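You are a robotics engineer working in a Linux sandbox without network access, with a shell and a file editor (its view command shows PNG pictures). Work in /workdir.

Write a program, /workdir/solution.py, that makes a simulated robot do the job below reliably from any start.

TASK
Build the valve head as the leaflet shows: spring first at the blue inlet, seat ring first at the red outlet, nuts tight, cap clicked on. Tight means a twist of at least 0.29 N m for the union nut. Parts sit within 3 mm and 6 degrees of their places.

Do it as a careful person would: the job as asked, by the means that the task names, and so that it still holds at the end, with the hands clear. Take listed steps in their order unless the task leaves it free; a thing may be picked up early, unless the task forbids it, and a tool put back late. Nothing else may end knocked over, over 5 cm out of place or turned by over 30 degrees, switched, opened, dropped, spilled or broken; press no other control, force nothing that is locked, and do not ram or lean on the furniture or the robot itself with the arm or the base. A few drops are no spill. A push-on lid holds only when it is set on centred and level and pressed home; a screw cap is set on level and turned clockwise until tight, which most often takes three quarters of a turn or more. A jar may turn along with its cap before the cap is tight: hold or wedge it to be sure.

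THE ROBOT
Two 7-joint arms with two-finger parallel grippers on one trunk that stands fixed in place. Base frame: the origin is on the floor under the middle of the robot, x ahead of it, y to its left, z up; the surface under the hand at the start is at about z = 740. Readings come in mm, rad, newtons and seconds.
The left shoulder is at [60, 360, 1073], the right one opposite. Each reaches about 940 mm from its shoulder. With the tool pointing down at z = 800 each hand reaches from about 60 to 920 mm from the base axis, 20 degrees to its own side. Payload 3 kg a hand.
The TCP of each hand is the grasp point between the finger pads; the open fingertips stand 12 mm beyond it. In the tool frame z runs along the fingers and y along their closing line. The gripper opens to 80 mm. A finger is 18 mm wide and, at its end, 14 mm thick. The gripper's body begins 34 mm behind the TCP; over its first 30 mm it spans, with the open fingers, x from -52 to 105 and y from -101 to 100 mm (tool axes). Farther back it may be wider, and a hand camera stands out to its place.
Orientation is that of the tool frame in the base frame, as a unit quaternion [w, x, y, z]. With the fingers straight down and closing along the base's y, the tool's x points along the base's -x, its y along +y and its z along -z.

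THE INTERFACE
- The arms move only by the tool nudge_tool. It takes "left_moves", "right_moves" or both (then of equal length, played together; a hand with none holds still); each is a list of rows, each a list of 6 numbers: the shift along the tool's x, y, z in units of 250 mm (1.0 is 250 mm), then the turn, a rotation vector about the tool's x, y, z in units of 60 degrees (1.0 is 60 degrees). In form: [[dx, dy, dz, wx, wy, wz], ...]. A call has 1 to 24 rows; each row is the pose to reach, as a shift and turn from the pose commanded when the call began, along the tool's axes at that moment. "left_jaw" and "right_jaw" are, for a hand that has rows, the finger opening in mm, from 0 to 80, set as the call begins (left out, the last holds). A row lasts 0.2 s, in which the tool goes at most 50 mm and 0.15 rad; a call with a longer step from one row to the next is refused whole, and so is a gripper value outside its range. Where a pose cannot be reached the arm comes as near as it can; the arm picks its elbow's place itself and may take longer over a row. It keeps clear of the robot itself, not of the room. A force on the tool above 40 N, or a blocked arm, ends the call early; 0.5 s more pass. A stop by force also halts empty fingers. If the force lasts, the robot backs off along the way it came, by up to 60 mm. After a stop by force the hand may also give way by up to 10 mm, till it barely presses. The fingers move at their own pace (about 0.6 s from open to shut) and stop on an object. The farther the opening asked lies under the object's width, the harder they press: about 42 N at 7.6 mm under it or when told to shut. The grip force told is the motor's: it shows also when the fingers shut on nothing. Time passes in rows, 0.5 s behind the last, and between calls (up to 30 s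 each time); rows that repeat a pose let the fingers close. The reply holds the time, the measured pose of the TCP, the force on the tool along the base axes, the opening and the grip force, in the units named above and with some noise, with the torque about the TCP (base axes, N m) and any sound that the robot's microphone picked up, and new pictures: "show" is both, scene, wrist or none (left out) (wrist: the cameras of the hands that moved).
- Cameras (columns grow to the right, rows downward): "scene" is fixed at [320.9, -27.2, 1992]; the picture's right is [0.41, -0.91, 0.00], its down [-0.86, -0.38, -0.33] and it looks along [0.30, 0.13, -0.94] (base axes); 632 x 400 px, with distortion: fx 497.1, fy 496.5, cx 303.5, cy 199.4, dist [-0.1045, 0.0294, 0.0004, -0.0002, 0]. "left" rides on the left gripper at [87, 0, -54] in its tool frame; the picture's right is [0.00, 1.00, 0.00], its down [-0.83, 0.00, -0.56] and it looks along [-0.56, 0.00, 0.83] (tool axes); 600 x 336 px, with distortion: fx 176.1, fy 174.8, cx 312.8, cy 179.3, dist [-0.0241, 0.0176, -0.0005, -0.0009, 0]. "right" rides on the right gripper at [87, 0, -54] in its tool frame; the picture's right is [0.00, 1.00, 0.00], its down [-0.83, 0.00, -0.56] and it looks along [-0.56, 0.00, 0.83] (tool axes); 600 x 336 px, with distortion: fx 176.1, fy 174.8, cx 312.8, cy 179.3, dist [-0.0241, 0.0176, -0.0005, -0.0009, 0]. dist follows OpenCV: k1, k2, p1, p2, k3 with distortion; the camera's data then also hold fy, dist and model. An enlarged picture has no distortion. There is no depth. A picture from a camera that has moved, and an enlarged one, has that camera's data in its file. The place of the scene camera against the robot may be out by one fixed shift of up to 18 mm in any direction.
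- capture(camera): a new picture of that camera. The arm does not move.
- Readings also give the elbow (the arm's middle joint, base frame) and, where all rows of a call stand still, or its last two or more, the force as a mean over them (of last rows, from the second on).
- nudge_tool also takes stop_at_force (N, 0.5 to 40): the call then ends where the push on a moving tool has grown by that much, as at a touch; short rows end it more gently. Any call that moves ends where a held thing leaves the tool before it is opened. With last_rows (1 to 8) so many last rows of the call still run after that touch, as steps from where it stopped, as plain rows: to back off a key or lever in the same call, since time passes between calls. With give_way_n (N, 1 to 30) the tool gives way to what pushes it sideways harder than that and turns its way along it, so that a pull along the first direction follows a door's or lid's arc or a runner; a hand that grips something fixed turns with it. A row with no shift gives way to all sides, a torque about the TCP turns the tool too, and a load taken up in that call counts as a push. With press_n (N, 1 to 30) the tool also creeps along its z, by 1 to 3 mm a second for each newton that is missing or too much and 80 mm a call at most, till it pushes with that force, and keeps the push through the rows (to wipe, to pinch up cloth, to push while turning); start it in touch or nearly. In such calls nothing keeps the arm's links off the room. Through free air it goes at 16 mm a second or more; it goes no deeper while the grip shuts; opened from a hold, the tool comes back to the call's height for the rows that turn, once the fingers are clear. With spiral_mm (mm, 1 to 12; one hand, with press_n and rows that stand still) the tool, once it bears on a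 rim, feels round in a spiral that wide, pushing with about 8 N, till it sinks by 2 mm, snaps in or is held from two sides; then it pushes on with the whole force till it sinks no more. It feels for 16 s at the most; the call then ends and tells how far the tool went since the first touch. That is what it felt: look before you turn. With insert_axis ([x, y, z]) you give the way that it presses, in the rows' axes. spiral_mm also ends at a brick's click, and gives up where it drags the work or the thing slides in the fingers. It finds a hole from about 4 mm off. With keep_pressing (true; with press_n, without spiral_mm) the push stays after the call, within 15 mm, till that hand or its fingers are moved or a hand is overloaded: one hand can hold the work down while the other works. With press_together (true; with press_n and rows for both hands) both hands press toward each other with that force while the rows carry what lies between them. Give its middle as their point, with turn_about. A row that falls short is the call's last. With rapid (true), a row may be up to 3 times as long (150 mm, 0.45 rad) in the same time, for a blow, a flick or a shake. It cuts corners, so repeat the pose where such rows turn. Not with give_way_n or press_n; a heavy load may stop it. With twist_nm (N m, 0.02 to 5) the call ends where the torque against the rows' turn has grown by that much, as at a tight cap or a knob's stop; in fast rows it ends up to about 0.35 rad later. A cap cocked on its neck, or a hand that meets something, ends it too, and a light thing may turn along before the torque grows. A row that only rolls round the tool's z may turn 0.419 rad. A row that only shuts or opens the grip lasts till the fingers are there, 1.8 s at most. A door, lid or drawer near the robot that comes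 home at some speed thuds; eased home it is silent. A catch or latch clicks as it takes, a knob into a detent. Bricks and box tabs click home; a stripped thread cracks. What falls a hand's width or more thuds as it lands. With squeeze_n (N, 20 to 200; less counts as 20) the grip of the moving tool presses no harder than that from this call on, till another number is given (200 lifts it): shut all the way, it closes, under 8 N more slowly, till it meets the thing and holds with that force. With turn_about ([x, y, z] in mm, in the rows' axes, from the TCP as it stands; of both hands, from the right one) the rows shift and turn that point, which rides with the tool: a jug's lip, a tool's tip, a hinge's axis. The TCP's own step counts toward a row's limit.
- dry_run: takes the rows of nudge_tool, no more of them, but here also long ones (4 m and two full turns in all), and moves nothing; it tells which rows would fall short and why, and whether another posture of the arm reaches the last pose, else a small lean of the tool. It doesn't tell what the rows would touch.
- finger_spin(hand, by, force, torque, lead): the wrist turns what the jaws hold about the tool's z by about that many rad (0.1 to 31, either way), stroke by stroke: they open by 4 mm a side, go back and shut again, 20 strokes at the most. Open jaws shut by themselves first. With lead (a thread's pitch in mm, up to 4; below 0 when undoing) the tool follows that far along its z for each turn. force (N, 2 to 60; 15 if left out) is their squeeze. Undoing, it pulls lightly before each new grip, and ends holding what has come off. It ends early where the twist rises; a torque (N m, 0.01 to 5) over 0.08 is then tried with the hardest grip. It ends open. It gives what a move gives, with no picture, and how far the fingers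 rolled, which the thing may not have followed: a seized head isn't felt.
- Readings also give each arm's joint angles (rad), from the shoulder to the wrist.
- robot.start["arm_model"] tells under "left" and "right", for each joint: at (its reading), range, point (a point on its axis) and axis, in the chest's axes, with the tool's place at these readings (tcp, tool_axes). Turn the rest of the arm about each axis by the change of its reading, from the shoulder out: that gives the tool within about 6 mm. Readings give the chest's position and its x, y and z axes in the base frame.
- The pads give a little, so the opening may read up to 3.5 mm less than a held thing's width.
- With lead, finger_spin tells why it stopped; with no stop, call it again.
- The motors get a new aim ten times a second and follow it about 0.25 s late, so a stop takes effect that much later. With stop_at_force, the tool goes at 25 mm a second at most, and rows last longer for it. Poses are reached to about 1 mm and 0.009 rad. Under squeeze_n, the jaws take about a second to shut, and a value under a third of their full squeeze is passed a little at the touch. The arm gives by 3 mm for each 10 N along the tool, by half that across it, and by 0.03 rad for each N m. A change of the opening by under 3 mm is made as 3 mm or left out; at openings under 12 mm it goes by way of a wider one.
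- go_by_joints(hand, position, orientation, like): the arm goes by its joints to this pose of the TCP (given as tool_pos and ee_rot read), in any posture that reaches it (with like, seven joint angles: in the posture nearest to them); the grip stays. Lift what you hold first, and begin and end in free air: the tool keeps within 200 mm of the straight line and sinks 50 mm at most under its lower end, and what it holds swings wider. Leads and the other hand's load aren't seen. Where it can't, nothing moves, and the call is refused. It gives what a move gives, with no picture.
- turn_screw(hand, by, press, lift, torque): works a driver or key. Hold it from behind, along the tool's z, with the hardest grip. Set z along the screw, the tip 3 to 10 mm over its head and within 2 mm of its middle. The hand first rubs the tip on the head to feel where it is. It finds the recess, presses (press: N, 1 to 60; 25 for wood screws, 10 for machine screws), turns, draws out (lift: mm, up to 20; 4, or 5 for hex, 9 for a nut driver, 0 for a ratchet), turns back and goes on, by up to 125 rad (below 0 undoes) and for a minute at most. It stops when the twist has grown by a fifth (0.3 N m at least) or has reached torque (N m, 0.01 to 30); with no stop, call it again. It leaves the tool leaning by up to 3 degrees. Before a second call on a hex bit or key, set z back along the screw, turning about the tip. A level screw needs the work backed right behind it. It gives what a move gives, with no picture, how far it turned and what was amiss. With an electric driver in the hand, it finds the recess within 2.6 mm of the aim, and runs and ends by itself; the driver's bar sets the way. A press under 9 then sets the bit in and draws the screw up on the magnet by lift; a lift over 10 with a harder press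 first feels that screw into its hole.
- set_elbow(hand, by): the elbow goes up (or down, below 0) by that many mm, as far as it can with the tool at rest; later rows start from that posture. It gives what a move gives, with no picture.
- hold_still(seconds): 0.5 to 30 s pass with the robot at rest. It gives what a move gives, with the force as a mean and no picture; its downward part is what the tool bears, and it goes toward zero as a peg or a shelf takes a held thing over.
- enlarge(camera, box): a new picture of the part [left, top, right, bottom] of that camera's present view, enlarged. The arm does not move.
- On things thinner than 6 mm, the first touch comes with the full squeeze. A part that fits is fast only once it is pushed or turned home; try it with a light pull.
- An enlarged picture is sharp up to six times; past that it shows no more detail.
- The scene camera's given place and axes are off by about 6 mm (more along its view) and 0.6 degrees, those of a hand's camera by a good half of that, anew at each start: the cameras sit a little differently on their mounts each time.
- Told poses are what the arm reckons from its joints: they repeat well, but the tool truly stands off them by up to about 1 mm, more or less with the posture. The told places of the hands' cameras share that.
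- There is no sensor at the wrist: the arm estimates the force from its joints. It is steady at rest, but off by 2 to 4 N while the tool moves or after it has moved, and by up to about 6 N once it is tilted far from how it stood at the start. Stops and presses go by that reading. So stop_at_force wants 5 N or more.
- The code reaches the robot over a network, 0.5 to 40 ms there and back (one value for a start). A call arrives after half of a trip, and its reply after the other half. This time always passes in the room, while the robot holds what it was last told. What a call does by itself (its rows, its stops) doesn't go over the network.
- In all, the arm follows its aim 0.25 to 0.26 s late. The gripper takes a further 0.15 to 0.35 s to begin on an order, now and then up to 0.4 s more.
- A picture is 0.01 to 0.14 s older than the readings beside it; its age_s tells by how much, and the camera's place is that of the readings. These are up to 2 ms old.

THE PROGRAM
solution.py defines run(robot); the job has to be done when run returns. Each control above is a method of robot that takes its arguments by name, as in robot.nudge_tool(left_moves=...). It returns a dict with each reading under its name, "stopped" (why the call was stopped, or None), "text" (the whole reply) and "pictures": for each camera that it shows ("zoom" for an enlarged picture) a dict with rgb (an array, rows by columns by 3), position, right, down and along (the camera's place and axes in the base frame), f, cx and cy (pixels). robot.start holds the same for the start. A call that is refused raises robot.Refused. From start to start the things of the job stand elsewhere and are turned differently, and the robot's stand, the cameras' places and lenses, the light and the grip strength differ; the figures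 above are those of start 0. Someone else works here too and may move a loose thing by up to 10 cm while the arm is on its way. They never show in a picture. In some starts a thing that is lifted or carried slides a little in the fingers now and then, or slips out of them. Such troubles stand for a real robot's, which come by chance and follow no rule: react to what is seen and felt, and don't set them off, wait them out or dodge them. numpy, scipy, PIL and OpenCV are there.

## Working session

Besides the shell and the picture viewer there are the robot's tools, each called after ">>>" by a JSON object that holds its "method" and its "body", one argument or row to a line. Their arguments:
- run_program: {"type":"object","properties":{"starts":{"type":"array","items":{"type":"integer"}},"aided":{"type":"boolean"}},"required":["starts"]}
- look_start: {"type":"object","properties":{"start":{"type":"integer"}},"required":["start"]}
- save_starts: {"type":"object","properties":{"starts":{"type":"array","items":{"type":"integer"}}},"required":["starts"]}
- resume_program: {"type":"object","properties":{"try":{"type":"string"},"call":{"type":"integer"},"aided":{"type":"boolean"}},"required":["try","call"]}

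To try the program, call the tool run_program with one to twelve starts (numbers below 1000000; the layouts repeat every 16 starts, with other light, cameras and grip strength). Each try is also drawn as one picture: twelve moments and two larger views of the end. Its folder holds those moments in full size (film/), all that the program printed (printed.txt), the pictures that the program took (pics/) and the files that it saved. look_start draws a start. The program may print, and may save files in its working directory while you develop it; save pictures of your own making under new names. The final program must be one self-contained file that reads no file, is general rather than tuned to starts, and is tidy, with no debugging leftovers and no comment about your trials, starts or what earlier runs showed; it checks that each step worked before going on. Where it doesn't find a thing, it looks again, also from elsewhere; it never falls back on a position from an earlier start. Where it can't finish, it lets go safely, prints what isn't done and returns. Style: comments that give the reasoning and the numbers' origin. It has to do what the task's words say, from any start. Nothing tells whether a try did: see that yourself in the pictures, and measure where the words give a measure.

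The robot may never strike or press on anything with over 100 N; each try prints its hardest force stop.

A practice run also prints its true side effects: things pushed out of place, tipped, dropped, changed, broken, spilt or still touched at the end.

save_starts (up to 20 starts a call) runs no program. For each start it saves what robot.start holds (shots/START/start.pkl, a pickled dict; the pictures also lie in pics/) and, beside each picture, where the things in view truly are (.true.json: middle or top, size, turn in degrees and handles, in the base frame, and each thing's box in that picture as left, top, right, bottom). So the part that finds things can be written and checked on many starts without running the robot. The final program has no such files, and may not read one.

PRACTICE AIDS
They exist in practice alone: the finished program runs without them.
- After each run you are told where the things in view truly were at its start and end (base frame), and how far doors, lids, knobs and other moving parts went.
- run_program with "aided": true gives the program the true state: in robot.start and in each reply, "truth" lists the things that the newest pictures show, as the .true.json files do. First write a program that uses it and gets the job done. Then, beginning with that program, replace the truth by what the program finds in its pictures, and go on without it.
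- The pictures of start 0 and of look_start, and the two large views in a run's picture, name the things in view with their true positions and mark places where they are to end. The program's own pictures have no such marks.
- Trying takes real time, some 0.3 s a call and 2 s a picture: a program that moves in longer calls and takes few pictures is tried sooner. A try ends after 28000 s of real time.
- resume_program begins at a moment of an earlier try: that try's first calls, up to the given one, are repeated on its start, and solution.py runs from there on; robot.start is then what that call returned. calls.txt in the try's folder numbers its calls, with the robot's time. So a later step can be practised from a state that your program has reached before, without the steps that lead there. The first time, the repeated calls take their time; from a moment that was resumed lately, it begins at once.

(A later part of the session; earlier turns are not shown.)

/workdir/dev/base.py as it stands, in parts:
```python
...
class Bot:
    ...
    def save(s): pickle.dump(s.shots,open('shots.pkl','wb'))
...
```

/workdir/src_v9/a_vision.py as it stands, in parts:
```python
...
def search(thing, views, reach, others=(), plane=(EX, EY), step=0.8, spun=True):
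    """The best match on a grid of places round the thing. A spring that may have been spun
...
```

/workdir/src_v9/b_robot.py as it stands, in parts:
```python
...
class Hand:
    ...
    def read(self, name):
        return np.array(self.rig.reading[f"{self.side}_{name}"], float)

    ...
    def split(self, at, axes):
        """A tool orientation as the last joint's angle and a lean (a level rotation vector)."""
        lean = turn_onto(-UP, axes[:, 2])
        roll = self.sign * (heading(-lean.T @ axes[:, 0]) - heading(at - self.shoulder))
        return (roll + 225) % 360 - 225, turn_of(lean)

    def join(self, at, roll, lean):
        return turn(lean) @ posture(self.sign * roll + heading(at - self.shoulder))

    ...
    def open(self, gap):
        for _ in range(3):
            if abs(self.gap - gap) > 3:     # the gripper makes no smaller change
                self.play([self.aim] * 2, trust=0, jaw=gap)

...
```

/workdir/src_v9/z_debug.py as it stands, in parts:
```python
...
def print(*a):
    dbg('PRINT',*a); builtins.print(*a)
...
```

>>> {"method": "run_program", "body": {
  "starts": [1706,1707,1708,1709,1710,1711]
}}

```text
start 1706: the program ran to its end; ended at 1268 s after 866 calls; force stops 0; side effects: none; picture: runs/062_start1706/film.png
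truly, at the start (base frame, mm): valve head body middle [584.0, 37.0, 773.0], turned -146.0 degrees; valve spring middle [614.0, 193.0, 750.0], turned -71.0 degrees; valve ball middle [828.0, -186.0, 751.0], turned 131.0 degrees; seat ring middle [694.0, 153.0, 746.0], turned -66.0 degrees; red gasket middle [784.0, 118.0, 756.0], turned -85.0 degrees; seat ring middle [743.0, 264.0, 746.0], turned -96.0 degrees; valve ball middle [728.0, -74.0, 751.0], turned 0.0 degrees; valve spring middle [578.0, 293.0, 750.0], turned 91.0 degrees; red gasket middle [790.0, 52.0, 756.0], turned -71.0 degrees; barbed hose tail middle [555.0, 197.0, 762.0], turned -143.0 degrees; filling nozzle middle [833.0, 248.0, 767.0], turned 80.0 degrees; union nut middle [594.0, 445.0, 749.0], turned -145.0 degrees; union nut middle [732.0, 407.0, 749.0], turned -78.0 degrees; nozzle cap middle [803.0, 414.0, 750.0], turned 87.0 degrees; coil nut middle [617.0, -207.0, 746.0], turned -90.0 degrees; coil nut middle [692.0, -207.0, 746.0], turned -90.0 degrees
truly, at the end (base frame, mm): valve head body middle [583.0, 36.0, 773.0], turned -146.0 degrees; valve spring middle [617.0, 68.0, 764.0], turned 179.0 degrees; valve ball middle [540.0, 16.0, 773.0], turned 74.0 degrees; seat ring middle [540.0, 16.0, 760.0], turned -71.0 degrees; red gasket middle [541.0, 17.0, 802.0], turned -91.0 degrees; seat ring middle [617.0, 68.0, 793.0], turned -101.0 degrees; valve ball middle [617.0, 68.0, 781.0], turned -76.0 degrees; valve spring middle [541.0, 16.0, 789.0], turned -41.0 degrees; red gasket middle [617.0, 68.0, 802.0], turned -98.0 degrees; barbed hose tail middle [617.0, 68.0, 827.0], turned -150.0 degrees; filling nozzle middle [541.0, 16.0, 831.0], turned -47.0 degrees; union nut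 middle [541.0, 16.0, 807.0], turned 14.0 degrees; union nut middle [617.0, 68.0, 807.0], turned -41.0 degrees; nozzle cap middle [541.0, 16.0, 853.0], turned 71.0 degrees; coil nut middle [617.0, -207.0, 746.0], turned -90.0 degrees; blue valve middle [742.0, -367.0, 773.0], turned -90.0 degrees
Trying again: the spring is not where and as it was thought to be.
The valve head is built.

start 1707: the program ran to its end; ended at 1177 s after 816 calls; force stops 0; side effects: none; picture: runs/062_start1707/film.png
truly, at the start (base frame, mm): valve head body middle [506.0, -32.0, 773.0], turned 110.0 degrees; valve spring middle [589.0, 214.0, 750.0], turned -126.0 degrees; valve ball middle [601.0, -92.0, 751.0], turned 172.0 degrees; seat ring middle [591.0, 101.0, 746.0], turned -121.0 degrees; red gasket middle [733.0, 114.0, 756.0], turned -88.0 degrees; seat ring middle [753.0, 239.0, 746.0], turned -133.0 degrees; valve ball middle [756.0, -154.0, 751.0], turned 122.0 degrees; valve spring middle [544.0, 295.0, 750.0], turned -70.0 degrees; red gasket middle [738.0, 2.0, 748.0], turned -102.0 degrees; barbed hose tail middle [700.0, 446.0, 762.0], turned -60.0 degrees; filling nozzle middle [631.0, 336.0, 767.0], turned -10.0 degrees; union nut middle [460.0, 236.0, 749.0], turned -30.0 degrees; union nut middle [514.0, 412.0, 749.0], turned -177.0 degrees; nozzle cap middle [824.0, 362.0, 750.0], turned 145.0 degrees; coil nut middle [642.0, -207.0, 746.0], turned -90.0 degrees; coil nut middle [717.0, -207.0, 746.0], turned -90.0 degrees
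truly, at the end (base frame, mm): valve head body middle [506.0, -33.0, 773.0], turned 110.0 degrees; valve spring middle [528.0, -74.0, 764.0], turned -121.0 degrees; valve ball middle [528.0, -74.0, 781.0], turned 161.0 degrees; seat ring middle [497.0, 13.0, 760.0], turned -111.0 degrees; red gasket middle [497.0, 13.0, 802.0], turned -98.0 degrees; seat ring middle [528.0, -74.0, 793.0], turned -149.0 degrees; valve ball middle [497.0, 13.0, 773.0], turned -129.0 degrees; valve spring middle [497.0, 12.0, 789.0], turned -68.0 degrees; red gasket middle [529.0, -74.0, 802.0], turned -169.0 degrees; barbed hose tail middle [528.0, -74.0, 827.0], turned 159.0 degrees; filling nozzle middle [497.0, 12.0, 831.0], turned -72.0 degrees; union nut middle [528.0, -74.0, 807.0], turned 18.0 degrees; union nut middle [497.0, 13.0, 807.0], turned 120.0 degrees; nozzle cap middle [497.0, 12.0, 854.0], turned 145.0 degrees; coil nut middle [567.0, -207.0, 746.0], turned -90.0 degrees; blue valve middle [692.0, -367.0, 773.0], turned -90.0 degrees
Trying again: the fingers did not close on the gasket as they should.
Trying again: the arm was stopped on its way.
Trying again: the union nut slipped out of the fingers.
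The valve head is built.

start 1708: the program ran to its end; ended at 1043 s after 691 calls; force stops 0; side effects: none; picture: runs/062_start1708/film.png
truly, at the start (base frame, mm): valve head body middle [622.0, -62.0, 773.0], turned -87.0 degrees; valve spring middle [654.0, 143.0, 750.0], turned -68.0 degrees; valve ball middle [629.0, 253.0, 751.0], turned -164.0 degrees; seat ring middle [569.0, 150.0, 746.0], turned -115.0 degrees; red gasket middle [739.0, 122.0, 756.0], turned -87.0 degrees; seat ring middle [680.0, 290.0, 746.0], turned 160.0 degrees; valve ball middle [531.0, 87.0, 751.0], turned -47.0 degrees; valve spring middle [502.0, 262.0, 750.0], turned -96.0 degrees; red gasket middle [737.0, 63.0, 756.0], turned -86.0 degrees; barbed hose tail middle [463.0, 133.0, 762.0], turned 78.0 degrees; filling nozzle middle [595.0, 85.0, 767.0], turned 18.0 degrees; union nut middle [419.0, 260.0, 749.0], turned -39.0 degrees; union nut middle [528.0, 409.0, 749.0], turned -102.0 degrees; nozzle cap middle [766.0, 334.0, 750.0], turned -166.0 degrees; coil nut middle [567.0, -207.0, 746.0], turned -90.0 degrees; coil nut middle [642.0, -207.0, 746.0], turned -90.0 degrees
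truly, at the end (base frame, mm): valve head body middle [622.0, -63.0, 773.0], turned -87.0 degrees; valve spring middle [613.0, -18.0, 764.0], turned -75.0 degrees; valve ball middle [617.0, -109.0, 773.0], turned -151.0 degrees; seat ring middle [617.0, -109.0, 760.0], turned -122.0 degrees; red gasket middle [618.0, -108.0, 802.0], turned -154.0 degrees; seat ring middle [612.0, -18.0, 793.0], turned 153.0 degrees; valve ball middle [613.0, -18.0, 781.0], turned -109.0 degrees; valve spring middle [618.0, -110.0, 789.0], turned -93.0 degrees; red gasket middle [612.0, -17.0, 802.0], turned -153.0 degrees; barbed hose tail middle [613.0, -18.0, 827.0], turned 71.0 degrees; filling nozzle middle [617.0, -109.0, 831.0], turned 10.0 degrees; union nut middle [618.0, -109.0, 807.0], turned -1.0 degrees; union nut middle [613.0, -17.0, 807.0], turned -83.0 degrees; nozzle cap middle [617.0, -109.0, 853.0], turned 116.0 degrees; coil nut middle [567.0, -207.0, 746.0], turned -90.0 degrees; blue valve middle [692.0, -367.0, 773.0], turned -90.0 degrees
The valve head is built.

start 1709: the program ran to its end; ended at 1169 s after 789 calls; force stops 0; side effects: none; picture: runs/062_start1709/film.png
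truly, at the start (base frame, mm): valve head body middle [659.0, 44.0, 773.0], turned -93.0 degrees; valve spring middle [709.0, 207.0, 750.0], turned -82.0 degrees; valve ball middle [765.0, -60.0, 751.0], turned -176.0 degrees; seat ring middle [766.0, 124.0, 746.0], turned -65.0 degrees; red gasket middle [834.0, 118.0, 756.0], turned -96.0 degrees; seat ring middle [774.0, 211.0, 746.0], turned 33.0 degrees; valve ball middle [584.0, 183.0, 751.0], turned -176.0 degrees; valve spring middle [644.0, 238.0, 750.0], turned -82.0 degrees; red gasket middle [837.0, 54.0, 756.0], turned -90.0 degrees; barbed hose tail middle [579.0, 260.0, 762.0], turned 69.0 degrees; filling nozzle middle [849.0, 254.0, 767.0], turned -129.0 degrees; union nut middle [615.0, 454.0, 749.0], turned 28.0 degrees; union nut middle [737.0, 356.0, 749.0], turned -141.0 degrees; nozzle cap middle [807.0, 400.0, 750.0], turned 13.0 degrees; coil nut middle [667.0, -207.0, 746.0], turned -90.0 degrees
truly, at the end (base frame, mm): valve head body middle [659.0, 44.0, 773.0], turned -93.0 degrees; valve spring middle [654.0, 91.0, 764.0], turned -33.0 degrees; valve ball middle [654.0, 91.0, 781.0], turned 147.0 degrees; seat ring middle [649.0, -1.0, 760.0], turned -113.0 degrees; red gasket middle [650.0, -1.0, 802.0], turned 178.0 degrees; seat ring middle [655.0, 90.0, 793.0], turned 27.0 degrees; valve ball middle [649.0, -1.0, 773.0], turned -178.0 degrees; valve spring middle [649.0, -1.0, 789.0], turned -117.0 degrees; barbed hose tail middle [654.0, 90.0, 827.0], turned 65.0 degrees; filling nozzle middle [650.0, -2.0, 831.0], turned 145.0 degrees; union nut middle [654.0, 90.0, 807.0], turned -87.0 degrees; union nut middle [650.0, -2.0, 807.0], turned -98.0 degrees; nozzle cap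 middle [650.0, -2.0, 853.0], turned 10.0 degrees; coil nut middle [667.0, -207.0, 746.0], turned -90.0 degrees
The valve head is built.

start 1710: the program ran to its end; ended at 1312 s after 922 calls; force stops 0; side effects: none; picture: runs/062_start1710/film.png
truly, at the start (base frame, mm): valve head body middle [660.0, 135.0, 773.0], turned -75.0 degrees; valve spring middle [777.0, 274.0, 750.0], turned -76.0 degrees; valve ball middle [716.0, 16.0, 751.0], turned -17.0 degrees; seat ring middle [832.0, 238.0, 746.0], turned -96.0 degrees; red gasket middle [837.0, 162.0, 756.0], turned -90.0 degrees; seat ring middle [748.0, 355.0, 746.0], turned -73.0 degrees; valve ball middle [659.0, 25.0, 751.0], turned -25.0 degrees; valve spring middle [625.0, 252.0, 750.0], turned 153.0 degrees; red gasket middle [835.0, 80.0, 756.0], turned -86.0 degrees; barbed hose tail middle [763.0, -55.0, 762.0], turned -159.0 degrees; filling nozzle middle [916.0, 493.0, 767.0], turned 65.0 degrees; union nut middle [587.0, 346.0, 749.0], turned 56.0 degrees; union nut middle [782.0, 425.0, 749.0], turned -14.0 degrees; nozzle cap middle [849.0, 375.0, 750.0], turned -97.0 degrees; coil nut middle [667.0, -157.0, 746.0], turned -90.0 degrees; coil nut middle [742.0, -157.0, 746.0], turned -90.0 degrees
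truly, at the end (base frame, mm): valve head body middle [661.0, 135.0, 773.0], turned -76.0 degrees; valve spring middle [666.0, 90.0, 789.0], turned -83.0 degrees; seat ring middle [666.0, 90.0, 760.0], turned -150.0 degrees; red gasket middle [666.0, 90.0, 802.0], turned -166.0 degrees; seat ring middle [643.0, 178.0, 793.0], turned -76.0 degrees; valve ball middle [643.0, 178.0, 781.0], turned -116.0 degrees; valve spring middle [643.0, 178.0, 764.0], turned 148.0 degrees; barbed hose tail middle [643.0, 178.0, 827.0], turned -124.0 degrees; filling nozzle middle [666.0, 90.0, 831.0], turned 106.0 degrees; union nut middle [666.0, 89.0, 807.0], turned 95.0 degrees; union nut middle [643.0, 178.0, 807.0], turned 95.0 degrees; nozzle cap middle [666.0, 90.0, 853.0], turned 99.0 degrees
Trying again: the nozzle slipped out of the fingers.
Trying again: the cap has slid in the fingers.
Trying again: the cap is not where and as it was thought to be.
The valve head is built.

start 1711: the program ran to its end; ended at 1291 s after 888 calls; force stops 0; side effects: none; picture: runs/062_start1711/film.png
truly, at the start (base frame, mm): valve head body middle [564.0, 96.0, 773.0], turned -151.0 degrees; valve spring middle [554.0, 273.0, 750.0], turned -61.0 degrees; valve ball middle [835.0, 138.0, 751.0], turned 89.0 degrees; seat ring middle [690.0, 242.0, 746.0], turned -68.0 degrees; red gasket middle [776.0, 157.0, 756.0], turned -88.0 degrees; seat ring middle [798.0, 265.0, 746.0], turned -91.0 degrees; valve ball middle [765.0, -102.0, 751.0], turned -177.0 degrees; valve spring middle [621.0, 338.0, 750.0], turned 109.0 degrees; red gasket middle [788.0, 47.0, 752.0], turned -86.0 degrees; barbed hose tail middle [700.0, 129.0, 762.0], turned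 100.0 degrees; filling nozzle middle [873.0, 506.0, 767.0], turned -20.0 degrees; union nut middle [584.0, 443.0, 749.0], turned -157.0 degrees; union nut middle [738.0, 455.0, 749.0], turned 75.0 degrees; nozzle cap middle [769.0, 386.0, 750.0], turned -151.0 degrees; coil nut middle [617.0, -157.0, 746.0], turned -90.0 degrees; coil nut middle [692.0, -157.0, 746.0], turned -90.0 degrees
truly, at the end (base frame, mm): valve head body middle [563.0, 95.0, 773.0], turned -151.0 degrees; valve spring middle [601.0, 124.0, 764.0], turned -60.0 degrees; valve ball middle [519.0, 79.0, 773.0], turned -31.0 degrees; seat ring middle [519.0, 79.0, 760.0], turned -69.0 degrees; red gasket middle [520.0, 79.0, 802.0], turned 82.0 degrees; seat ring middle [601.0, 123.0, 793.0], turned 148.0 degrees; valve ball middle [601.0, 124.0, 781.0], turned 72.0 degrees; valve spring middle [520.0, 79.0, 789.0], turned 110.0 degrees; red gasket middle [600.0, 123.0, 802.0], turned -114.0 degrees; barbed hose tail middle [600.0, 124.0, 827.0], turned 100.0 degrees; filling nozzle middle [520.0, 79.0, 831.0], turned 176.0 degrees; union nut middle [600.0, 123.0, 807.0], turned -111.0 degrees; union nut middle [520.0, 79.0, 807.0], turned -27.0 degrees; nozzle cap middle [520.0, 78.0, 854.0], turned -152.0 degrees; coil nut middle [617.0, -157.0, 746.0], turned -90.0 degrees; blue valve middle [742.0, -317.0, 773.0], turned -90.0 degrees
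Trying again: the nozzle slipped out of the fingers.
Trying again: the union nut slipped out of the fingers.
The valve head is built.
```

```bash
cd /workdir; python - <<'E'
import glob,re
for f in ['/workdir/runs/060_start1625/log.txt']:
    L=open(f).read().split('\n')
    for i,l in enumerate(L):
        if l.startswith('> screw'):
            j=next(k for k in range(i+1,len(L)) if L[k].startswith('> '))
            print(l)
            M=[re.search(r'gap ([\d.]+)/(-?[\d.]+).*Tz (-?[\d.]+)',x) for x in L[i:j]]
            print(' '.join(('%s[%s]'%(m.group(3),m.group(1)) if float(m.group(2))>10 else '(%s)'%m.group(3)) for m in M if m))
            print('\n'.join(x[:170] for x in L[j-8:j+8]))
E
grep -n "def _screw\|NUTYAW\|yaw" src/z_debug.py | cut -c1-260
```

```text
> screw ['red'] call 459 real 387
(-0.19) (-0.07) (-0.07) (-0.05) (-0.08) (-0.16) (-0.17) (-0.14) (-0.07) (0.0) (-0.06) (-0.17) (-0.17) (-0.21) (-0.08) -0.08[53.8] -0.2[53.8] -0.19[53.8] (-0.15) (-0.12) -0.12[53.8] -0.24[53.8] -0.24[53.8] (-0.2) (-0.02) -0.02[53.5] -0.13[53.5] -0.15[53.5] (-0.16) (-0.12) -0.14[53.2] -0.13[53.2] -0.15[53.2] (-0.14) (-0.1) (-0.14) -0.19[52.8] -0.15[52.8] -0.14[52.8] (-0.1) (-0.16) -0.16[53.0] -0.21[53.0] -0.19[53.0] (-0.15) (-0.07) -0.07[53.2] -0.08[53.2] -0.11[53.2] (-0.1) (-0.11) -0.12[53.4] -0.04[53.4] -0.05[53.4] (-0.09) (-0.15) -0.14[53.2] -0.14[53.2] -0.12[53.2] (-0.16) (-0.05) -0.06[53.3] 0.01[53.3] -0.05[53.3] -0.05[53.3] -0.08[53.3] -0.12[53.3] -0.08[53.3] -0.06[53.3] -0.05[53.3] -0.11[53.3] -0.1[53.3] -0.05[53.3] -0.06[53.3] -0.08[53.3] 0.17[53.3] 0.02[53.2] 0.09[52.7] 0.11[52.7] -0.22[52.7] (-0.15) (-0.13) -0.13[52.7] 0.28[52.7] 0.3[53.0] 0.21[53.3] 0.14[53.5] 0.1[53.4] 0.14[53.2] 0.09[52.9] 0.29[52.7] -0.07[52.7] (-0.03) (-0.06)
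  TW cmd 49.6 tool 50.1 nut 168.0 body -162.0 Tz 0.14
    mv l t=823.2 n=3  p=[480.2, 160.3, 824.5] gap 52.9/22.9 F [-1.3, -0.1, 4.7] Tz 0.09 el [203.0, 290.0, 1358.0] 
  TW cmd 46.6 tool 46.7 nut 168.0 body -162.0 Tz 0.09
    mv l t=824.4 n=3  p=[480.4, 160.4, 824.5] gap 52.7/22.9 F [-1.0, 0.7, 4.4] Tz 0.29 el [203.0, 291.0, 1358.0] 
  TW cmd 43.6 tool 44.3 nut 168.0 body -162.0 Tz 0.29
    mv l t=825.4 n=2  p=[480.4, 160.4, 824.5] gap 52.7/23.1 F [-0.7, 1.2, 1.5] Tz -0.07 el [203.0, 291.0, 1358.0] 
    mv l t=826.7 n=2 {'left_jaw': 64.0} p=[480.3, 160.8, 824.4] gap 63.7/0.1 F [-0.2, 0.8, -0.6] Tz -0.03 el [203.0, 291.0, 1358.0] 
    mv l t=828.5 n=6  p=[480.3, 160.9, 866.6] gap 63.7/0.0 F [0.2, 0.2, -0.6] Tz -0.06 el [173.0, 306.0, 1375.0] 
> inspect ['union nut red'] call 589 real 598
    mv l t=829.5 n=2  p=[480.3, 160.9, 880.3] gap 63.7/0.0 F [1.7, 0.1, -0.5] Tz -0.07 el [163.0, 311.0, 1379.0] 
    mv l t=831.9 n=9  p=[504.7, 163.3, 861.4] gap 63.7/0.0 F [1.3, -0.4, -1.1] Tz -0.04 el [191.0, 304.0, 1367.0] 
  fit#109 [inspect] union nut at [479.8, 160.6, 808.0] tilt 1.0 score 0.70 col 1.00 | err [-0.2, -0.4, 1.0] tilt 0
  fit#110 [inspect] union nut at [479.8, 160.6, 808.0] tilt 0.9 score 0.70 col 1.00 | err [-0.2, -0.4, 1.0] tilt 0
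> fit ['union nut blue'] call 592 real 600
> pick ['union nut'] call 592 real 600
> locate ['union nut'] call 592 real 600
> screw ['blue'] call 628 real 629
(-0.16) (-0.15) (-0.1) (-0.06) (-0.03) (-0.07) (-0.05) (-0.09) (-0.09) (0.01) (-0.09) (-0.16) (-0.08) (-0.09) (-0.08) -0.08[53.6] -0.22[53.6] -0.22[53.6] (-0.17) (-0.16) -0.17[53.2] -0.08[53.2] -0.08[53.2] (-0.07) (-0.04) -0.04[53.8] -0.17[53.8] -0.19[53.8] (-0.14) (-0.13) -0.13[52.8] -0.14[52.8] -0.17[52.8] (-0.15) (-0.16) -0.16[53.8] -0.18[53.8] -0.18[53.8] (-0.14) (-0.09) -0.08[52.9] -0.08[52.9] -0.12[52.9] (-0.11) (-0.1) -0.09[53.6] -0.07[53.6] -0.07[53.6] (-0.1) (0.03) 0.01[53.3] -0.04[53.3] -0.01[53.3] (-0.03) (-0.07) -0.09[53.4] -0.21[53.4] -0.21[53.4] (-0.16) (-0.05) -0.03[53.0] -0.08[53.0] -0.08[53.0] -0.13[53.0] -0.06[53.0] -0.06[53.0] -0.11[53.0] -0.05[53.0] -0.07[53.0] -0.16[53.0] -0.11[53.0] -0.04[53.0] -0.06[53.0] -0.13[53.0] -0.1[53.0] -0.1[53.0] -0.08[53.0] (-0.12) (-0.11) -0.15[53.2] -0.16[53.2] -0.19[53.2] -0.2[53.2] -0.09[53.2] -0.09[53.2] -0.17[53.2] -0.13[53.2] -0.06[53.2] -0.09[53.2] -0.04[53.2] -0.05[53.2] 0.1[53.0] 0.06[53.0] 0.29[52.7] 0.41[52.7] 0.4[52.7] 0.11[52.7] (-0.11) (-0.1) -0.09[53.2] 0.04[53.0] 0.46[52.7] 0.42[53.0] 0.0[53.0] (-0.08) (-0.16)
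  TW cmd -105.4 tool -105.4 nut -166.0 body -163.0 Tz 0.04
    mv l t=1067.6 n=4  p=[567.9, 187.5, 824.6] gap 52.7/21.8 F [-0.1, -0.5, 4.4] Tz 0.46 el [240.0, 279.0, 1333.0] 
  TW cmd -112.4 tool -111.4 nut -166.0 body -163.0 Tz 0.46
    mv l t=1068.8 n=3  p=[568.1, 188.0, 824.6] gap 53.0/22.5 F [-1.4, 1.7, 6.7] Tz 0.42 el [241.0, 280.0, 1333.0] 
  TW cmd -115.4 tool -114.2 nut -166.0 body -163.0 Tz 0.42
    mv l t=1069.8 n=2  p=[568.1, 188.0, 824.6] gap 53.0/23.1 F [0.0, 1.1, 1.9] Tz 0.0 el [241.0, 280.0, 1333.0] 
    mv l t=1071.2 n=2 {'left_jaw': 64.0} p=[568.1, 188.0, 824.6] gap 64.0/0.1 F [0.9, 0.9, -0.1] Tz -0.08 el [241.0, 280.0, 1333.0] 
    mv l t=1072.9 n=6  p=[567.6, 188.4, 866.2] gap 64.0/0.0 F [-0.5, -0.2, 0.4] Tz -0.16 el [217.0, 292.0, 1351.0] 
> inspect ['union nut blue'] call 778 real 864
    mv l t=1074.0 n=2  p=[567.6, 188.3, 871.2] gap 64.0/0.1 F [0.4, 0.8, 0.2] Tz -0.17 el [215.0, 294.0, 1353.0] 
    mv l t=1076.3 n=9  p=[546.5, 176.9, 861.5] gap 64.0/0.0 F [0.6, 1.2, 0.3] Tz -0.06 el [212.0, 300.0, 1356.0] 
  fit#118 [inspect] union nut at [567.8, 187.9, 807.8] tilt 0.6 score 0.80 col 1.00 | err [-0.2, -0.1, 0.8] tilt 0
  fit#119 [inspect] union nut at [567.8, 187.9, 807.8] tilt 0.6 score 0.80 col 1.00 | err [-0.2, -0.1, 0.8] tilt 0
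> fit ['cap red'] call 781 real 866
> pick ['cap'] call 781 real 866
> locate ['cap'] call 781 real 866
58:        dbg('  TW cmd %.1f tool %.1f'%(heading(-axes[:,0]),heading(-self.axes[:,0])),'nut',n and n[0]['yaw'],'body',b and b[0]['yaw'],'Tz',tz)
72:        dbg(f"  rack {_r(m.at)} yaw {heading(m.axes[:,0]):.1f} score {m.score:.2f}"); return m
97:    plan=lambda s,g,t:dbg('  grip',g.hand.side,_r(g.at),'yaw',round(heading(-g.axes[:,0])),'pitch',round(np.degrees(np.arcsin(-g.axes[2,0]))),'lack %.1f'%s.grip_at(g.hand,t,g.axes)[1]),examine=None,pick=None,
```

```bash
cd /workdir; grep "  TW\|> screw" runs/060_start1625/log.txt | awk '/screw/{print;next}{printf "%s/%s/%s  ",$5,$7,$11} END{print ""}' | fold -w 220; grep -n "squeeze_n': 60" runs/060_start16{23,25,26,27,28,29,30}/log.txt | awk '{k=substr($1,1,22); if(!(k in s)){s[k]=1; print}}' | cut -c1-170
```

```text
> screw ['red'] call 459 real 387
57.6/-179.0/-0.05  47.6/-179.0/-0.08  37.6/-179.0/-0.16  27.7/-179.0/-0.17  17.5/-179.0/-0.14  7.6/-179.0/-0.07  -2.3/-179.0/0.0  -12.4/-179.0/-0.06  -22.5/-179.0/-0.17  -32.6/-179.0/-0.17  -42.5/-179.0/-0.21  60.5/-97.0
/0.01  53.6/-104.0/-0.05  46.5/-111.0/-0.05  39.6/-118.0/-0.08  32.6/-125.0/-0.12  25.4/-132.0/-0.08  18.4/-139.0/-0.06  11.5/-146.0/-0.05  4.6/-153.0/-0.11  -2.4/-160.0/-0.1  -9.6/-167.0/-0.05  -16.6/-174.0/-0.06  -23.5
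/179.0/-0.08  -30.1/173.0/0.17  -33.0/173.0/0.02  -40.2/173.0/0.09  -42.9/171.0/0.11  65.7/169.0/0.28  62.5/168.0/0.3  59.4/168.0/0.21  56.1/168.0/0.14  53.1/168.0/0.1  50.1/168.0/0.14  46.7/168.0/0.09  44.3/168.0/0.29  
> screw ['blue'] call 628 real 629
-112.4/-152.0/-0.03  -122.4/-152.0/-0.07  -132.4/-152.0/-0.05  -142.3/-152.0/-0.09  -152.3/-152.0/-0.09  -162.3/-152.0/0.01  -172.4/-152.0/-0.09  177.8/-152.0/-0.16  167.7/-152.0/-0.08  157.4/-152.0/-0.09  -109.2/22.0/-0
.08  -116.2/14.0/-0.08  -123.2/8.0/-0.13  -130.2/1.0/-0.06  -137.3/-7.0/-0.06  -144.3/-14.0/-0.11  -151.2/-21.0/-0.05  -158.3/-28.0/-0.07  -165.3/-35.0/-0.16  -172.4/-42.0/-0.11  -179.4/-49.0/-0.04  173.5/-56.0/-0.06  16
6.8/-63.0/-0.13  159.9/-70.0/-0.1  152.8/-77.0/-0.1  -109.4/-84.0/-0.16  -116.5/-91.0/-0.19  -123.4/-98.0/-0.2  -130.2/-105.0/-0.09  -137.5/-112.0/-0.09  -144.3/-119.0/-0.17  -151.4/-126.0/-0.13  -158.5/-133.0/-0.06  -16
5.2/-140.0/-0.09  -172.4/-147.0/-0.04  -179.2/-154.0/-0.05  173.7/-159.0/0.1  171.1/-160.0/0.06  164.3/-162.0/0.29  161.6/-164.0/0.41  158.7/-166.0/0.4  -105.4/-166.0/0.04  -111.4/-166.0/0.46  -114.2/-166.0/0.42  
runs/060_start1623/log.txt:814:    mv l t=743.9 n=2 {'squeeze_n': 60, 'left_jaw': 0.0} p=[611.3, 137.6, 825.5] gap 53.5/37.8 F [-1.9, 0.5, 1.5] Tz 0.11 el [252.0, 232.0, 
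runs/060_start1625/log.txt:707:    mv l t=682.9 n=2 {'squeeze_n': 60, 'left_jaw': 0.0} p=[480.6, 160.2, 826.2] gap 53.8/22.6 F [0.2, 0.1, -0.2] Tz -0.08 el [200.0, 288.0,
runs/060_start1626/log.txt:782:    mv l t=728.1 n=2 {'squeeze_n': 60, 'left_jaw': 0.0} p=[542.0, 16.4, 826.2] gap 53.2/41.2 F [-0.4, 0.0, -0.3] Tz -0.02 el [245.0, 232.0,
runs/060_start1627/log.txt:813:    mv l t=736.8 n=2 {'squeeze_n': 60, 'left_jaw': 0.0} p=[497.7, 14.0, 825.7] gap 53.4/35.8 F [-2.0, 1.1, 1.8] Tz -0.11 el [205.0, 209.0, 
runs/060_start1628/log.txt:701:    mv l t=673.2 n=2 {'squeeze_n': 60, 'left_jaw': 0.0} p=[616.7, -108.4, 826.8] gap 53.5/30.4 F [-0.9, -1.3, 0.7] Tz -0.11 el [267.0, 151.
runs/060_start1629/log.txt:766:    mv l t=702.0 n=2 {'squeeze_n': 60, 'left_jaw': 0.0} p=[650.4, -0.3, 825.8] gap 53.2/35.8 F [1.9, 2.3, -1.8] Tz -0.13 el [266.0, 171.0, 
runs/060_start1630/log.txt:919:    mv l t=854.5 n=2 {'squeeze_n': 60, 'left_jaw': 0.0} p=[666.0, 89.2, 826.2] gap 52.8/42.8 F [-2.2, -0.3, 0.7] Tz -0.11 el [286.0, 226.0,
```

>>> {"method": "run_program", "body": {
  "starts": [1712,1713,1714,1715,1732,1748]
}}

```text
start 1712: the program ran to its end; ended at 1103 s after 758 calls; force stops 0; side effects: none; picture: runs/063_start1712/film.png
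truly, at the start (base frame, mm): valve head body middle [628.0, -9.0, 773.0], turned 76.0 degrees; valve spring middle [554.0, 159.0, 750.0], turned 79.0 degrees; valve ball middle [714.0, 74.0, 751.0], turned -15.0 degrees; seat ring middle [615.0, 116.0, 746.0], turned -62.0 degrees; red gasket middle [837.0, 112.0, 756.0], turned -90.0 degrees; seat ring middle [616.0, 208.0, 746.0], turned 94.0 degrees; valve ball middle [680.0, 160.0, 751.0], turned 5.0 degrees; valve spring middle [739.0, 308.0, 750.0], turned -90.0 degrees; red gasket middle [832.0, 15.0, 755.0], turned -99.0 degrees; barbed hose tail middle [759.0, 148.0, 762.0], turned -56.0 degrees; filling nozzle middle [820.0, 202.0, 767.0], turned 100.0 degrees; union nut middle [561.0, 318.0, 749.0], turned 1.0 degrees; union nut middle [838.0, 288.0, 749.0], turned 31.0 degrees; nozzle cap middle [786.0, 433.0, 750.0], turned -148.0 degrees; coil nut middle [667.0, -207.0, 746.0], turned -90.0 degrees; coil nut middle [742.0, -207.0, 746.0], turned -90.0 degrees
truly, at the end (base frame, mm): valve head body middle [627.0, -9.0, 773.0], turned 76.0 degrees; valve spring middle [623.0, -56.0, 764.0], turned 76.0 degrees; valve ball middle [623.0, -56.0, 781.0], turned -10.0 degrees; seat ring middle [645.0, 34.0, 760.0], turned -65.0 degrees; red gasket middle [645.0, 33.0, 802.0], turned 166.0 degrees; seat ring middle [623.0, -56.0, 793.0], turned 92.0 degrees; valve ball middle [645.0, 34.0, 773.0], turned -30.0 degrees; valve spring middle [645.0, 33.0, 789.0], turned -92.0 degrees; barbed hose tail middle [623.0, -55.0, 827.0], turned -60.0 degrees; filling nozzle middle [646.0, 34.0, 831.0], turned 97.0 degrees; union nut middle [645.0, 34.0, 807.0], turned 48.0 degrees; union nut middle [623.0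, -56.0, 807.0], turned 111.0 degrees; nozzle cap middle [646.0, 34.0, 853.0], turned 49.0 degrees; coil nut middle [667.0, -207.0, 746.0], turned -90.0 degrees
Trying again: the fingers did not close on the gasket as they should.
The valve head is built.

start 1713: the program ran to its end; ended at 1571 s after 1089 calls; force stops 0; side effects: none; picture: runs/063_start1713/film.png
truly, at the start (base frame, mm): valve head body middle [496.0, 26.0, 773.0], turned -62.0 degrees; valve spring middle [642.0, 172.0, 750.0], turned 107.0 degrees; valve ball middle [657.0, 90.0, 751.0], turned -81.0 degrees; seat ring middle [618.0, 228.0, 746.0], turned -106.0 degrees; red gasket middle [734.0, 125.0, 756.0], turned -83.0 degrees; seat ring middle [563.0, 338.0, 746.0], turned -16.0 degrees; valve ball middle [596.0, 62.0, 751.0], turned -143.0 degrees; valve spring middle [481.0, 297.0, 750.0], turned -110.0 degrees; red gasket middle [733.0, -6.0, 752.0], turned -72.0 degrees; barbed hose tail middle [717.0, 194.0, 762.0], turned 69.0 degrees; filling nozzle middle [693.0, 257.0, 767.0], turned -171.0 degrees; union nut middle [501.0, 415.0, 749.0], turned -171.0 degrees; union nut middle [666.0, 441.0, 749.0], turned 3.0 degrees; nozzle cap middle [624.0, 351.0, 750.0], turned -9.0 degrees; coil nut middle [642.0, -207.0, 746.0], turned -90.0 degrees; coil nut middle [717.0, -207.0, 746.0], turned -90.0 degrees
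truly, at the end (base frame, mm): valve head body middle [496.0, 26.0, 773.0], turned -62.0 degrees; valve spring middle [468.0, 63.0, 764.0], turned 83.0 degrees; valve ball middle [512.0, -17.0, 773.0], turned -84.0 degrees; seat ring middle [512.0, -17.0, 760.0], turned -86.0 degrees; red gasket middle [468.0, 64.0, 802.0], turned -117.0 degrees; seat ring middle [468.0, 64.0, 793.0], turned -38.0 degrees; valve ball middle [468.0, 63.0, 781.0], turned -89.0 degrees; valve spring middle [512.0, -17.0, 789.0], turned -110.0 degrees; red gasket middle [512.0, -17.0, 802.0], turned 163.0 degrees; barbed hose tail middle [469.0, 63.0, 827.0], turned 67.0 degrees; filling nozzle middle [512.0, -18.0, 831.0], turned -173.0 degrees; union nut middle [468.0, 63.0, 807.0], turned -139.0 degrees; union nut middle [512.0, -17.0, 807.0], turned 31.0 degrees; nozzle cap middle [512.0, -18.0, 854.0], turned -166.0 degrees; coil nut middle [567.0, -207.0, 746.0], turned -90.0 degrees; blue valve middle [692.0, -367.0, 773.0], turned -90.0 degrees
Trying again: the seat ring is not where and as it was thought to be.
Trying again: the gasket slipped out of the fingers.
Trying again: the gasket is not where and as it was thought to be.
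Trying again: the union nut slipped out of the fingers.
Trying again: the union nut slipped out of the fingers.
Trying again: the cap slipped out of the fingers.
The valve head is built.

start 1714: the program ran to its end; ended at 1059 s after 730 calls; force stops 0; side effects: none; picture: runs/063_start1714/film.png
truly, at the start (base frame, mm): valve head body middle [574.0, 56.0, 773.0], turned -116.0 degrees; valve spring middle [434.0, 72.0, 750.0], turned 17.0 degrees; valve ball middle [601.0, 333.0, 751.0], turned 6.0 degrees; seat ring middle [611.0, 210.0, 746.0], turned -80.0 degrees; red gasket middle [735.0, 116.0, 756.0], turned -76.0 degrees; seat ring middle [670.0, 285.0, 746.0], turned -76.0 degrees; valve ball middle [766.0, 287.0, 751.0], turned -7.0 degrees; valve spring middle [508.0, 204.0, 750.0], turned -90.0 degrees; red gasket middle [736.0, 23.0, 756.0], turned -98.0 degrees; barbed hose tail middle [707.0, 208.0, 762.0], turned -104.0 degrees; filling nozzle middle [803.0, 399.0, 767.0], turned -13.0 degrees; union nut middle [450.0, 289.0, 749.0], turned 91.0 degrees; union nut middle [548.0, 428.0, 749.0], turned -156.0 degrees; nozzle cap middle [725.0, 355.0, 750.0], turned -86.0 degrees; coil nut middle [642.0, -207.0, 746.0], turned -90.0 degrees; coil nut middle [567.0, -207.0, 746.0], turned -90.0 degrees
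truly, at the end (base frame, mm): valve head body middle [574.0, 55.0, 773.0], turned -116.0 degrees; valve spring middle [588.0, 99.0, 764.0], turned -20.0 degrees; valve ball middle [588.0, 99.0, 781.0], turned -12.0 degrees; seat ring middle [548.0, 17.0, 760.0], turned -86.0 degrees; red gasket middle [547.0, 17.0, 802.0], turned 176.0 degrees; seat ring middle [588.0, 100.0, 793.0], turned -82.0 degrees; valve ball middle [548.0, 17.0, 773.0], turned -141.0 degrees; valve spring middle [548.0, 17.0, 789.0], turned -97.0 degrees; red gasket middle [587.0, 100.0, 802.0], turned -125.0 degrees; barbed hose tail middle [588.0, 100.0, 827.0], turned -110.0 degrees; filling nozzle middle [547.0, 17.0, 831.0], turned -41.0 degrees; union nut middle [547.0, 17.0, 807.0], turned 133.0 degrees; union nut middle [588.0, 100.0, 807.0], turned 34.0 degrees; nozzle cap middle [547.0, 17.0, 853.0], turned -172.0 degrees; coil nut middle [567.0, -207.0, 746.0], turned -90.0 degrees; blue valve middle [692.0, -367.0, 773.0], turned -90.0 degrees
Trying again: the cap is not where and as it was thought to be.
Trying again: the cap has slid in the fingers.
The valve head is built.

start 1715: the program ran to its end; ended at 1066 s after 731 calls; force stops 0; side effects: none; picture: runs/063_start1715/film.png
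truly, at the start (base frame, mm): valve head body middle [638.0, 78.0, 773.0], turned 84.0 degrees; valve spring middle [728.0, 258.0, 750.0], turned -128.0 degrees; valve ball middle [671.0, 252.0, 751.0], turned -76.0 degrees; seat ring middle [712.0, 189.0, 746.0], turned -3.0 degrees; red gasket middle [788.0, 174.0, 756.0], turned -89.0 degrees; seat ring middle [652.0, 316.0, 746.0], turned 164.0 degrees; valve ball middle [683.0, -28.0, 751.0], turned -92.0 degrees; valve spring middle [575.0, 325.0, 750.0], turned 53.0 degrees; red gasket middle [784.0, 98.0, 756.0], turned -85.0 degrees; barbed hose tail middle [838.0, 271.0, 762.0], turned 82.0 degrees; filling nozzle middle [798.0, 363.0, 767.0], turned 157.0 degrees; union nut middle [502.0, 359.0, 749.0], turned 161.0 degrees; union nut middle [669.0, 459.0, 749.0], turned -18.0 degrees; nozzle cap middle [775.0, 427.0, 750.0], turned -80.0 degrees; coil nut middle [617.0, -157.0, 746.0], turned -90.0 degrees; coil nut middle [692.0, -157.0, 746.0], turned -90.0 degrees
truly, at the end (base frame, mm): valve head body middle [638.0, 77.0, 773.0], turned 83.0 degrees; valve spring middle [640.0, 30.0, 764.0], turned -95.0 degrees; valve ball middle [650.0, 121.0, 773.0], turned -96.0 degrees; seat ring middle [650.0, 121.0, 760.0], turned -8.0 degrees; red gasket middle [651.0, 121.0, 802.0], turned -38.0 degrees; seat ring middle [640.0, 30.0, 793.0], turned 157.0 degrees; valve spring middle [651.0, 122.0, 789.0], turned 36.0 degrees; red gasket middle [640.0, 30.0, 802.0], turned -112.0 degrees; barbed hose tail middle [640.0, 30.0, 827.0], turned -5.0 degrees; filling nozzle middle [650.0, 121.0, 831.0], turned 7.0 degrees; union nut middle [650.0, 121.0, 807.0], turned -159.0 degrees; union nut middle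 [639.0, 30.0, 807.0], turned -18.0 degrees; nozzle cap middle [651.0, 120.0, 854.0], turned -86.0 degrees; coil nut middle [617.0, -157.0, 746.0], turned -90.0 degrees; blue valve middle [742.0, -317.0, 773.0], turned -90.0 degrees
Trying again: the nozzle slipped out of the fingers.
The valve head is built.

start 1732: the program ran to its end; ended at 1057 s after 736 calls; force stops 0; side effects: none; picture: runs/063_start1732/film.png
truly, at the start (base frame, mm): valve head body middle [487.0, 2.0, 773.0], turned -52.0 degrees; valve spring middle [586.0, 154.0, 750.0], turned -104.0 degrees; valve ball middle [690.0, 179.0, 751.0], turned -96.0 degrees; seat ring middle [639.0, 59.0, 746.0], turned 155.0 degrees; red gasket middle [737.0, 112.0, 756.0], turned -90.0 degrees; seat ring middle [658.0, 205.0, 746.0], turned -130.0 degrees; valve ball middle [616.0, -37.0, 751.0], turned -165.0 degrees; valve spring middle [511.0, 299.0, 750.0], turned -88.0 degrees; red gasket middle [742.0, -13.0, 752.0], turned -88.0 degrees; barbed hose tail middle [805.0, 69.0, 762.0], turned 51.0 degrees; filling nozzle middle [729.0, 341.0, 767.0], turned -129.0 degrees; union nut middle [584.0, 432.0, 749.0], turned 99.0 degrees; union nut middle [583.0, 347.0, 749.0], turned -160.0 degrees; nozzle cap middle [654.0, 263.0, 750.0], turned -61.0 degrees; coil nut middle [642.0, -207.0, 746.0], turned -90.0 degrees; coil nut middle [567.0, -207.0, 746.0], turned -90.0 degrees
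truly, at the end (base frame, mm): valve head body middle [487.0, 3.0, 773.0], turned -52.0 degrees; valve spring middle [453.0, 34.0, 764.0], turned -103.0 degrees; valve ball middle [509.0, -38.0, 773.0], turned -95.0 degrees; seat ring middle [509.0, -38.0, 760.0], turned 154.0 degrees; red gasket middle [509.0, -38.0, 802.0], turned -121.0 degrees; seat ring middle [453.0, 34.0, 793.0], turned -131.0 degrees; valve ball middle [453.0, 34.0, 781.0], turned -166.0 degrees; valve spring middle [510.0, -38.0, 789.0], turned -96.0 degrees; red gasket middle [453.0, 34.0, 802.0], turned -41.0 degrees; barbed hose tail middle [452.0, 35.0, 827.0], turned 19.0 degrees; filling nozzle middle [509.0, -38.0, 831.0], turned -132.0 degrees; union nut middle [453.0, 35.0, 807.0], turned 32.0 degrees; union nut middle [510.0, -38.0, 807.0], turned -117.0 degrees; nozzle cap middle [509.0, -38.0, 853.0], turned -63.0 degrees; coil nut middle [567.0, -207.0, 746.0], turned -90.0 degrees; blue valve middle [692.0, -367.0, 773.0], turned -90.0 degrees
Trying again: there was no room to take the gasket.
The valve head is built.

start 1748: the program ran to its end; ended at 1079 s after 735 calls; force stops 0; side effects: none; picture: runs/063_start1748/film.png
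truly, at the start (base frame, mm): valve head body middle [487.0, 2.0, 773.0], turned -52.0 degrees; valve spring middle [586.0, 154.0, 750.0], turned -104.0 degrees; valve ball middle [690.0, 179.0, 751.0], turned -96.0 degrees; seat ring middle [639.0, 59.0, 746.0], turned 155.0 degrees; red gasket middle [737.0, 112.0, 756.0], turned -90.0 degrees; seat ring middle [658.0, 205.0, 746.0], turned -130.0 degrees; valve ball middle [616.0, -37.0, 751.0], turned -165.0 degrees; valve spring middle [511.0, 298.0, 750.0], turned -88.0 degrees; red gasket middle [742.0, -14.0, 752.0], turned -88.0 degrees; barbed hose tail middle [805.0, 69.0, 762.0], turned 51.0 degrees; filling nozzle middle [729.0, 341.0, 767.0], turned -129.0 degrees; union nut middle [584.0, 431.0, 749.0], turned 99.0 degrees; union nut middle [583.0, 347.0, 749.0], turned -160.0 degrees; nozzle cap middle [654.0, 262.0, 750.0], turned -61.0 degrees; coil nut middle [567.0, -207.0, 746.0], turned -90.0 degrees; coil nut middle [642.0, -207.0, 746.0], turned -90.0 degrees
truly, at the end (base frame, mm): valve head body middle [487.0, 2.0, 773.0], turned -52.0 degrees; valve spring middle [453.0, 33.0, 764.0], turned -98.0 degrees; valve ball middle [510.0, -39.0, 773.0], turned -124.0 degrees; seat ring middle [510.0, -39.0, 760.0], turned 160.0 degrees; red gasket middle [510.0, -38.0, 802.0], turned -91.0 degrees; seat ring middle [453.0, 34.0, 793.0], turned -131.0 degrees; valve ball middle [453.0, 33.0, 781.0], turned -164.0 degrees; valve spring middle [510.0, -39.0, 789.0], turned -92.0 degrees; red gasket middle [453.0, 34.0, 802.0], turned -29.0 degrees; barbed hose tail middle [453.0, 34.0, 827.0], turned 28.0 degrees; filling nozzle middle [510.0, -38.0, 831.0], turned -131.0 degrees; union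 nut middle [453.0, 34.0, 807.0], turned 32.0 degrees; union nut middle [510.0, -39.0, 807.0], turned -116.0 degrees; nozzle cap middle [510.0, -38.0, 853.0], turned -63.0 degrees; coil nut middle [567.0, -207.0, 746.0], turned -90.0 degrees; blue valve middle [692.0, -367.0, 773.0], turned -90.0 degrees
Trying again: there was no room to take the gasket.
The valve head is built.
```

```bash
cd /workdir; md5sum solution.py final_v2.py runs/063_start1748/solution.py; cat runs/06[123]_*/printed.txt | sed -E 's/the (spring|seat ring|gasket|hose tail|nozzle|union nut|cap|ball)/the PART/' | sort | uniq -c; echo "tries with retries: $(grep -l 'Trying again' runs/06[123]_*/printed.txt | wc -l); with slip-outs: $(grep -l 'slipped out' runs/06[123]_*/printed.txt | wc -l)"; python - <<'E'
from PIL import Image
import glob,re
ims=[]
for d in sorted(glob.glob('runs/06[23]_*')):
    f=sorted(glob.glob(d+'/pics/*zoom.png'),key=lambda x:int(re.search(r'(\d+)_zoom',x).group(1)))
    im=Image.open(f[-1]).convert('RGB'); ims.append(im.resize((390,217)))
W=Image.new('RGB',(1560,651))
for k,i in enumerate(ims): W.paste(i,(390*(k%4),217*(k//4)))
W.save('/tmp/t.jpg',quality=88)
E
```

```text
55f3e65804a256ed97a950e83f14e890  solution.py
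55f3e65804a256ed97a950e83f14e890  final_v2.py
55f3e65804a256ed97a950e83f14e890  runs/063_start1748/solution.py
     18 The valve head is built.
      1 Trying again: the PART did not go into the red port.
      6 Trying again: the PART has slid in the fingers.
      6 Trying again: the PART is not where and as it was thought to be.
     11 Trying again: the PART slipped out of the fingers.
      2 Trying again: the arm was stopped on its way.
      3 Trying again: the fingers did not close on the PART as they should.
      4 Trying again: there was no room to take the PART.
tries with retries: 15; with slip-outs: 6
```

View /tmp/t.jpg

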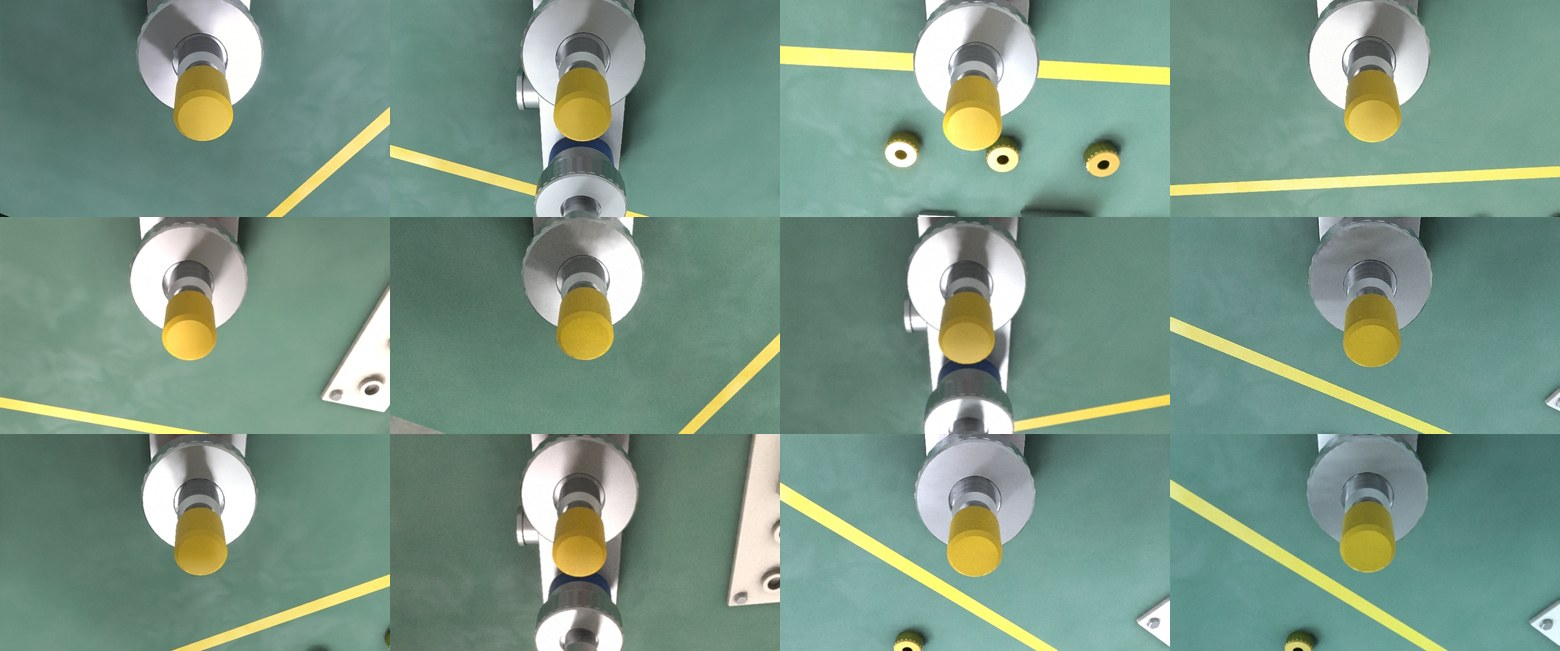

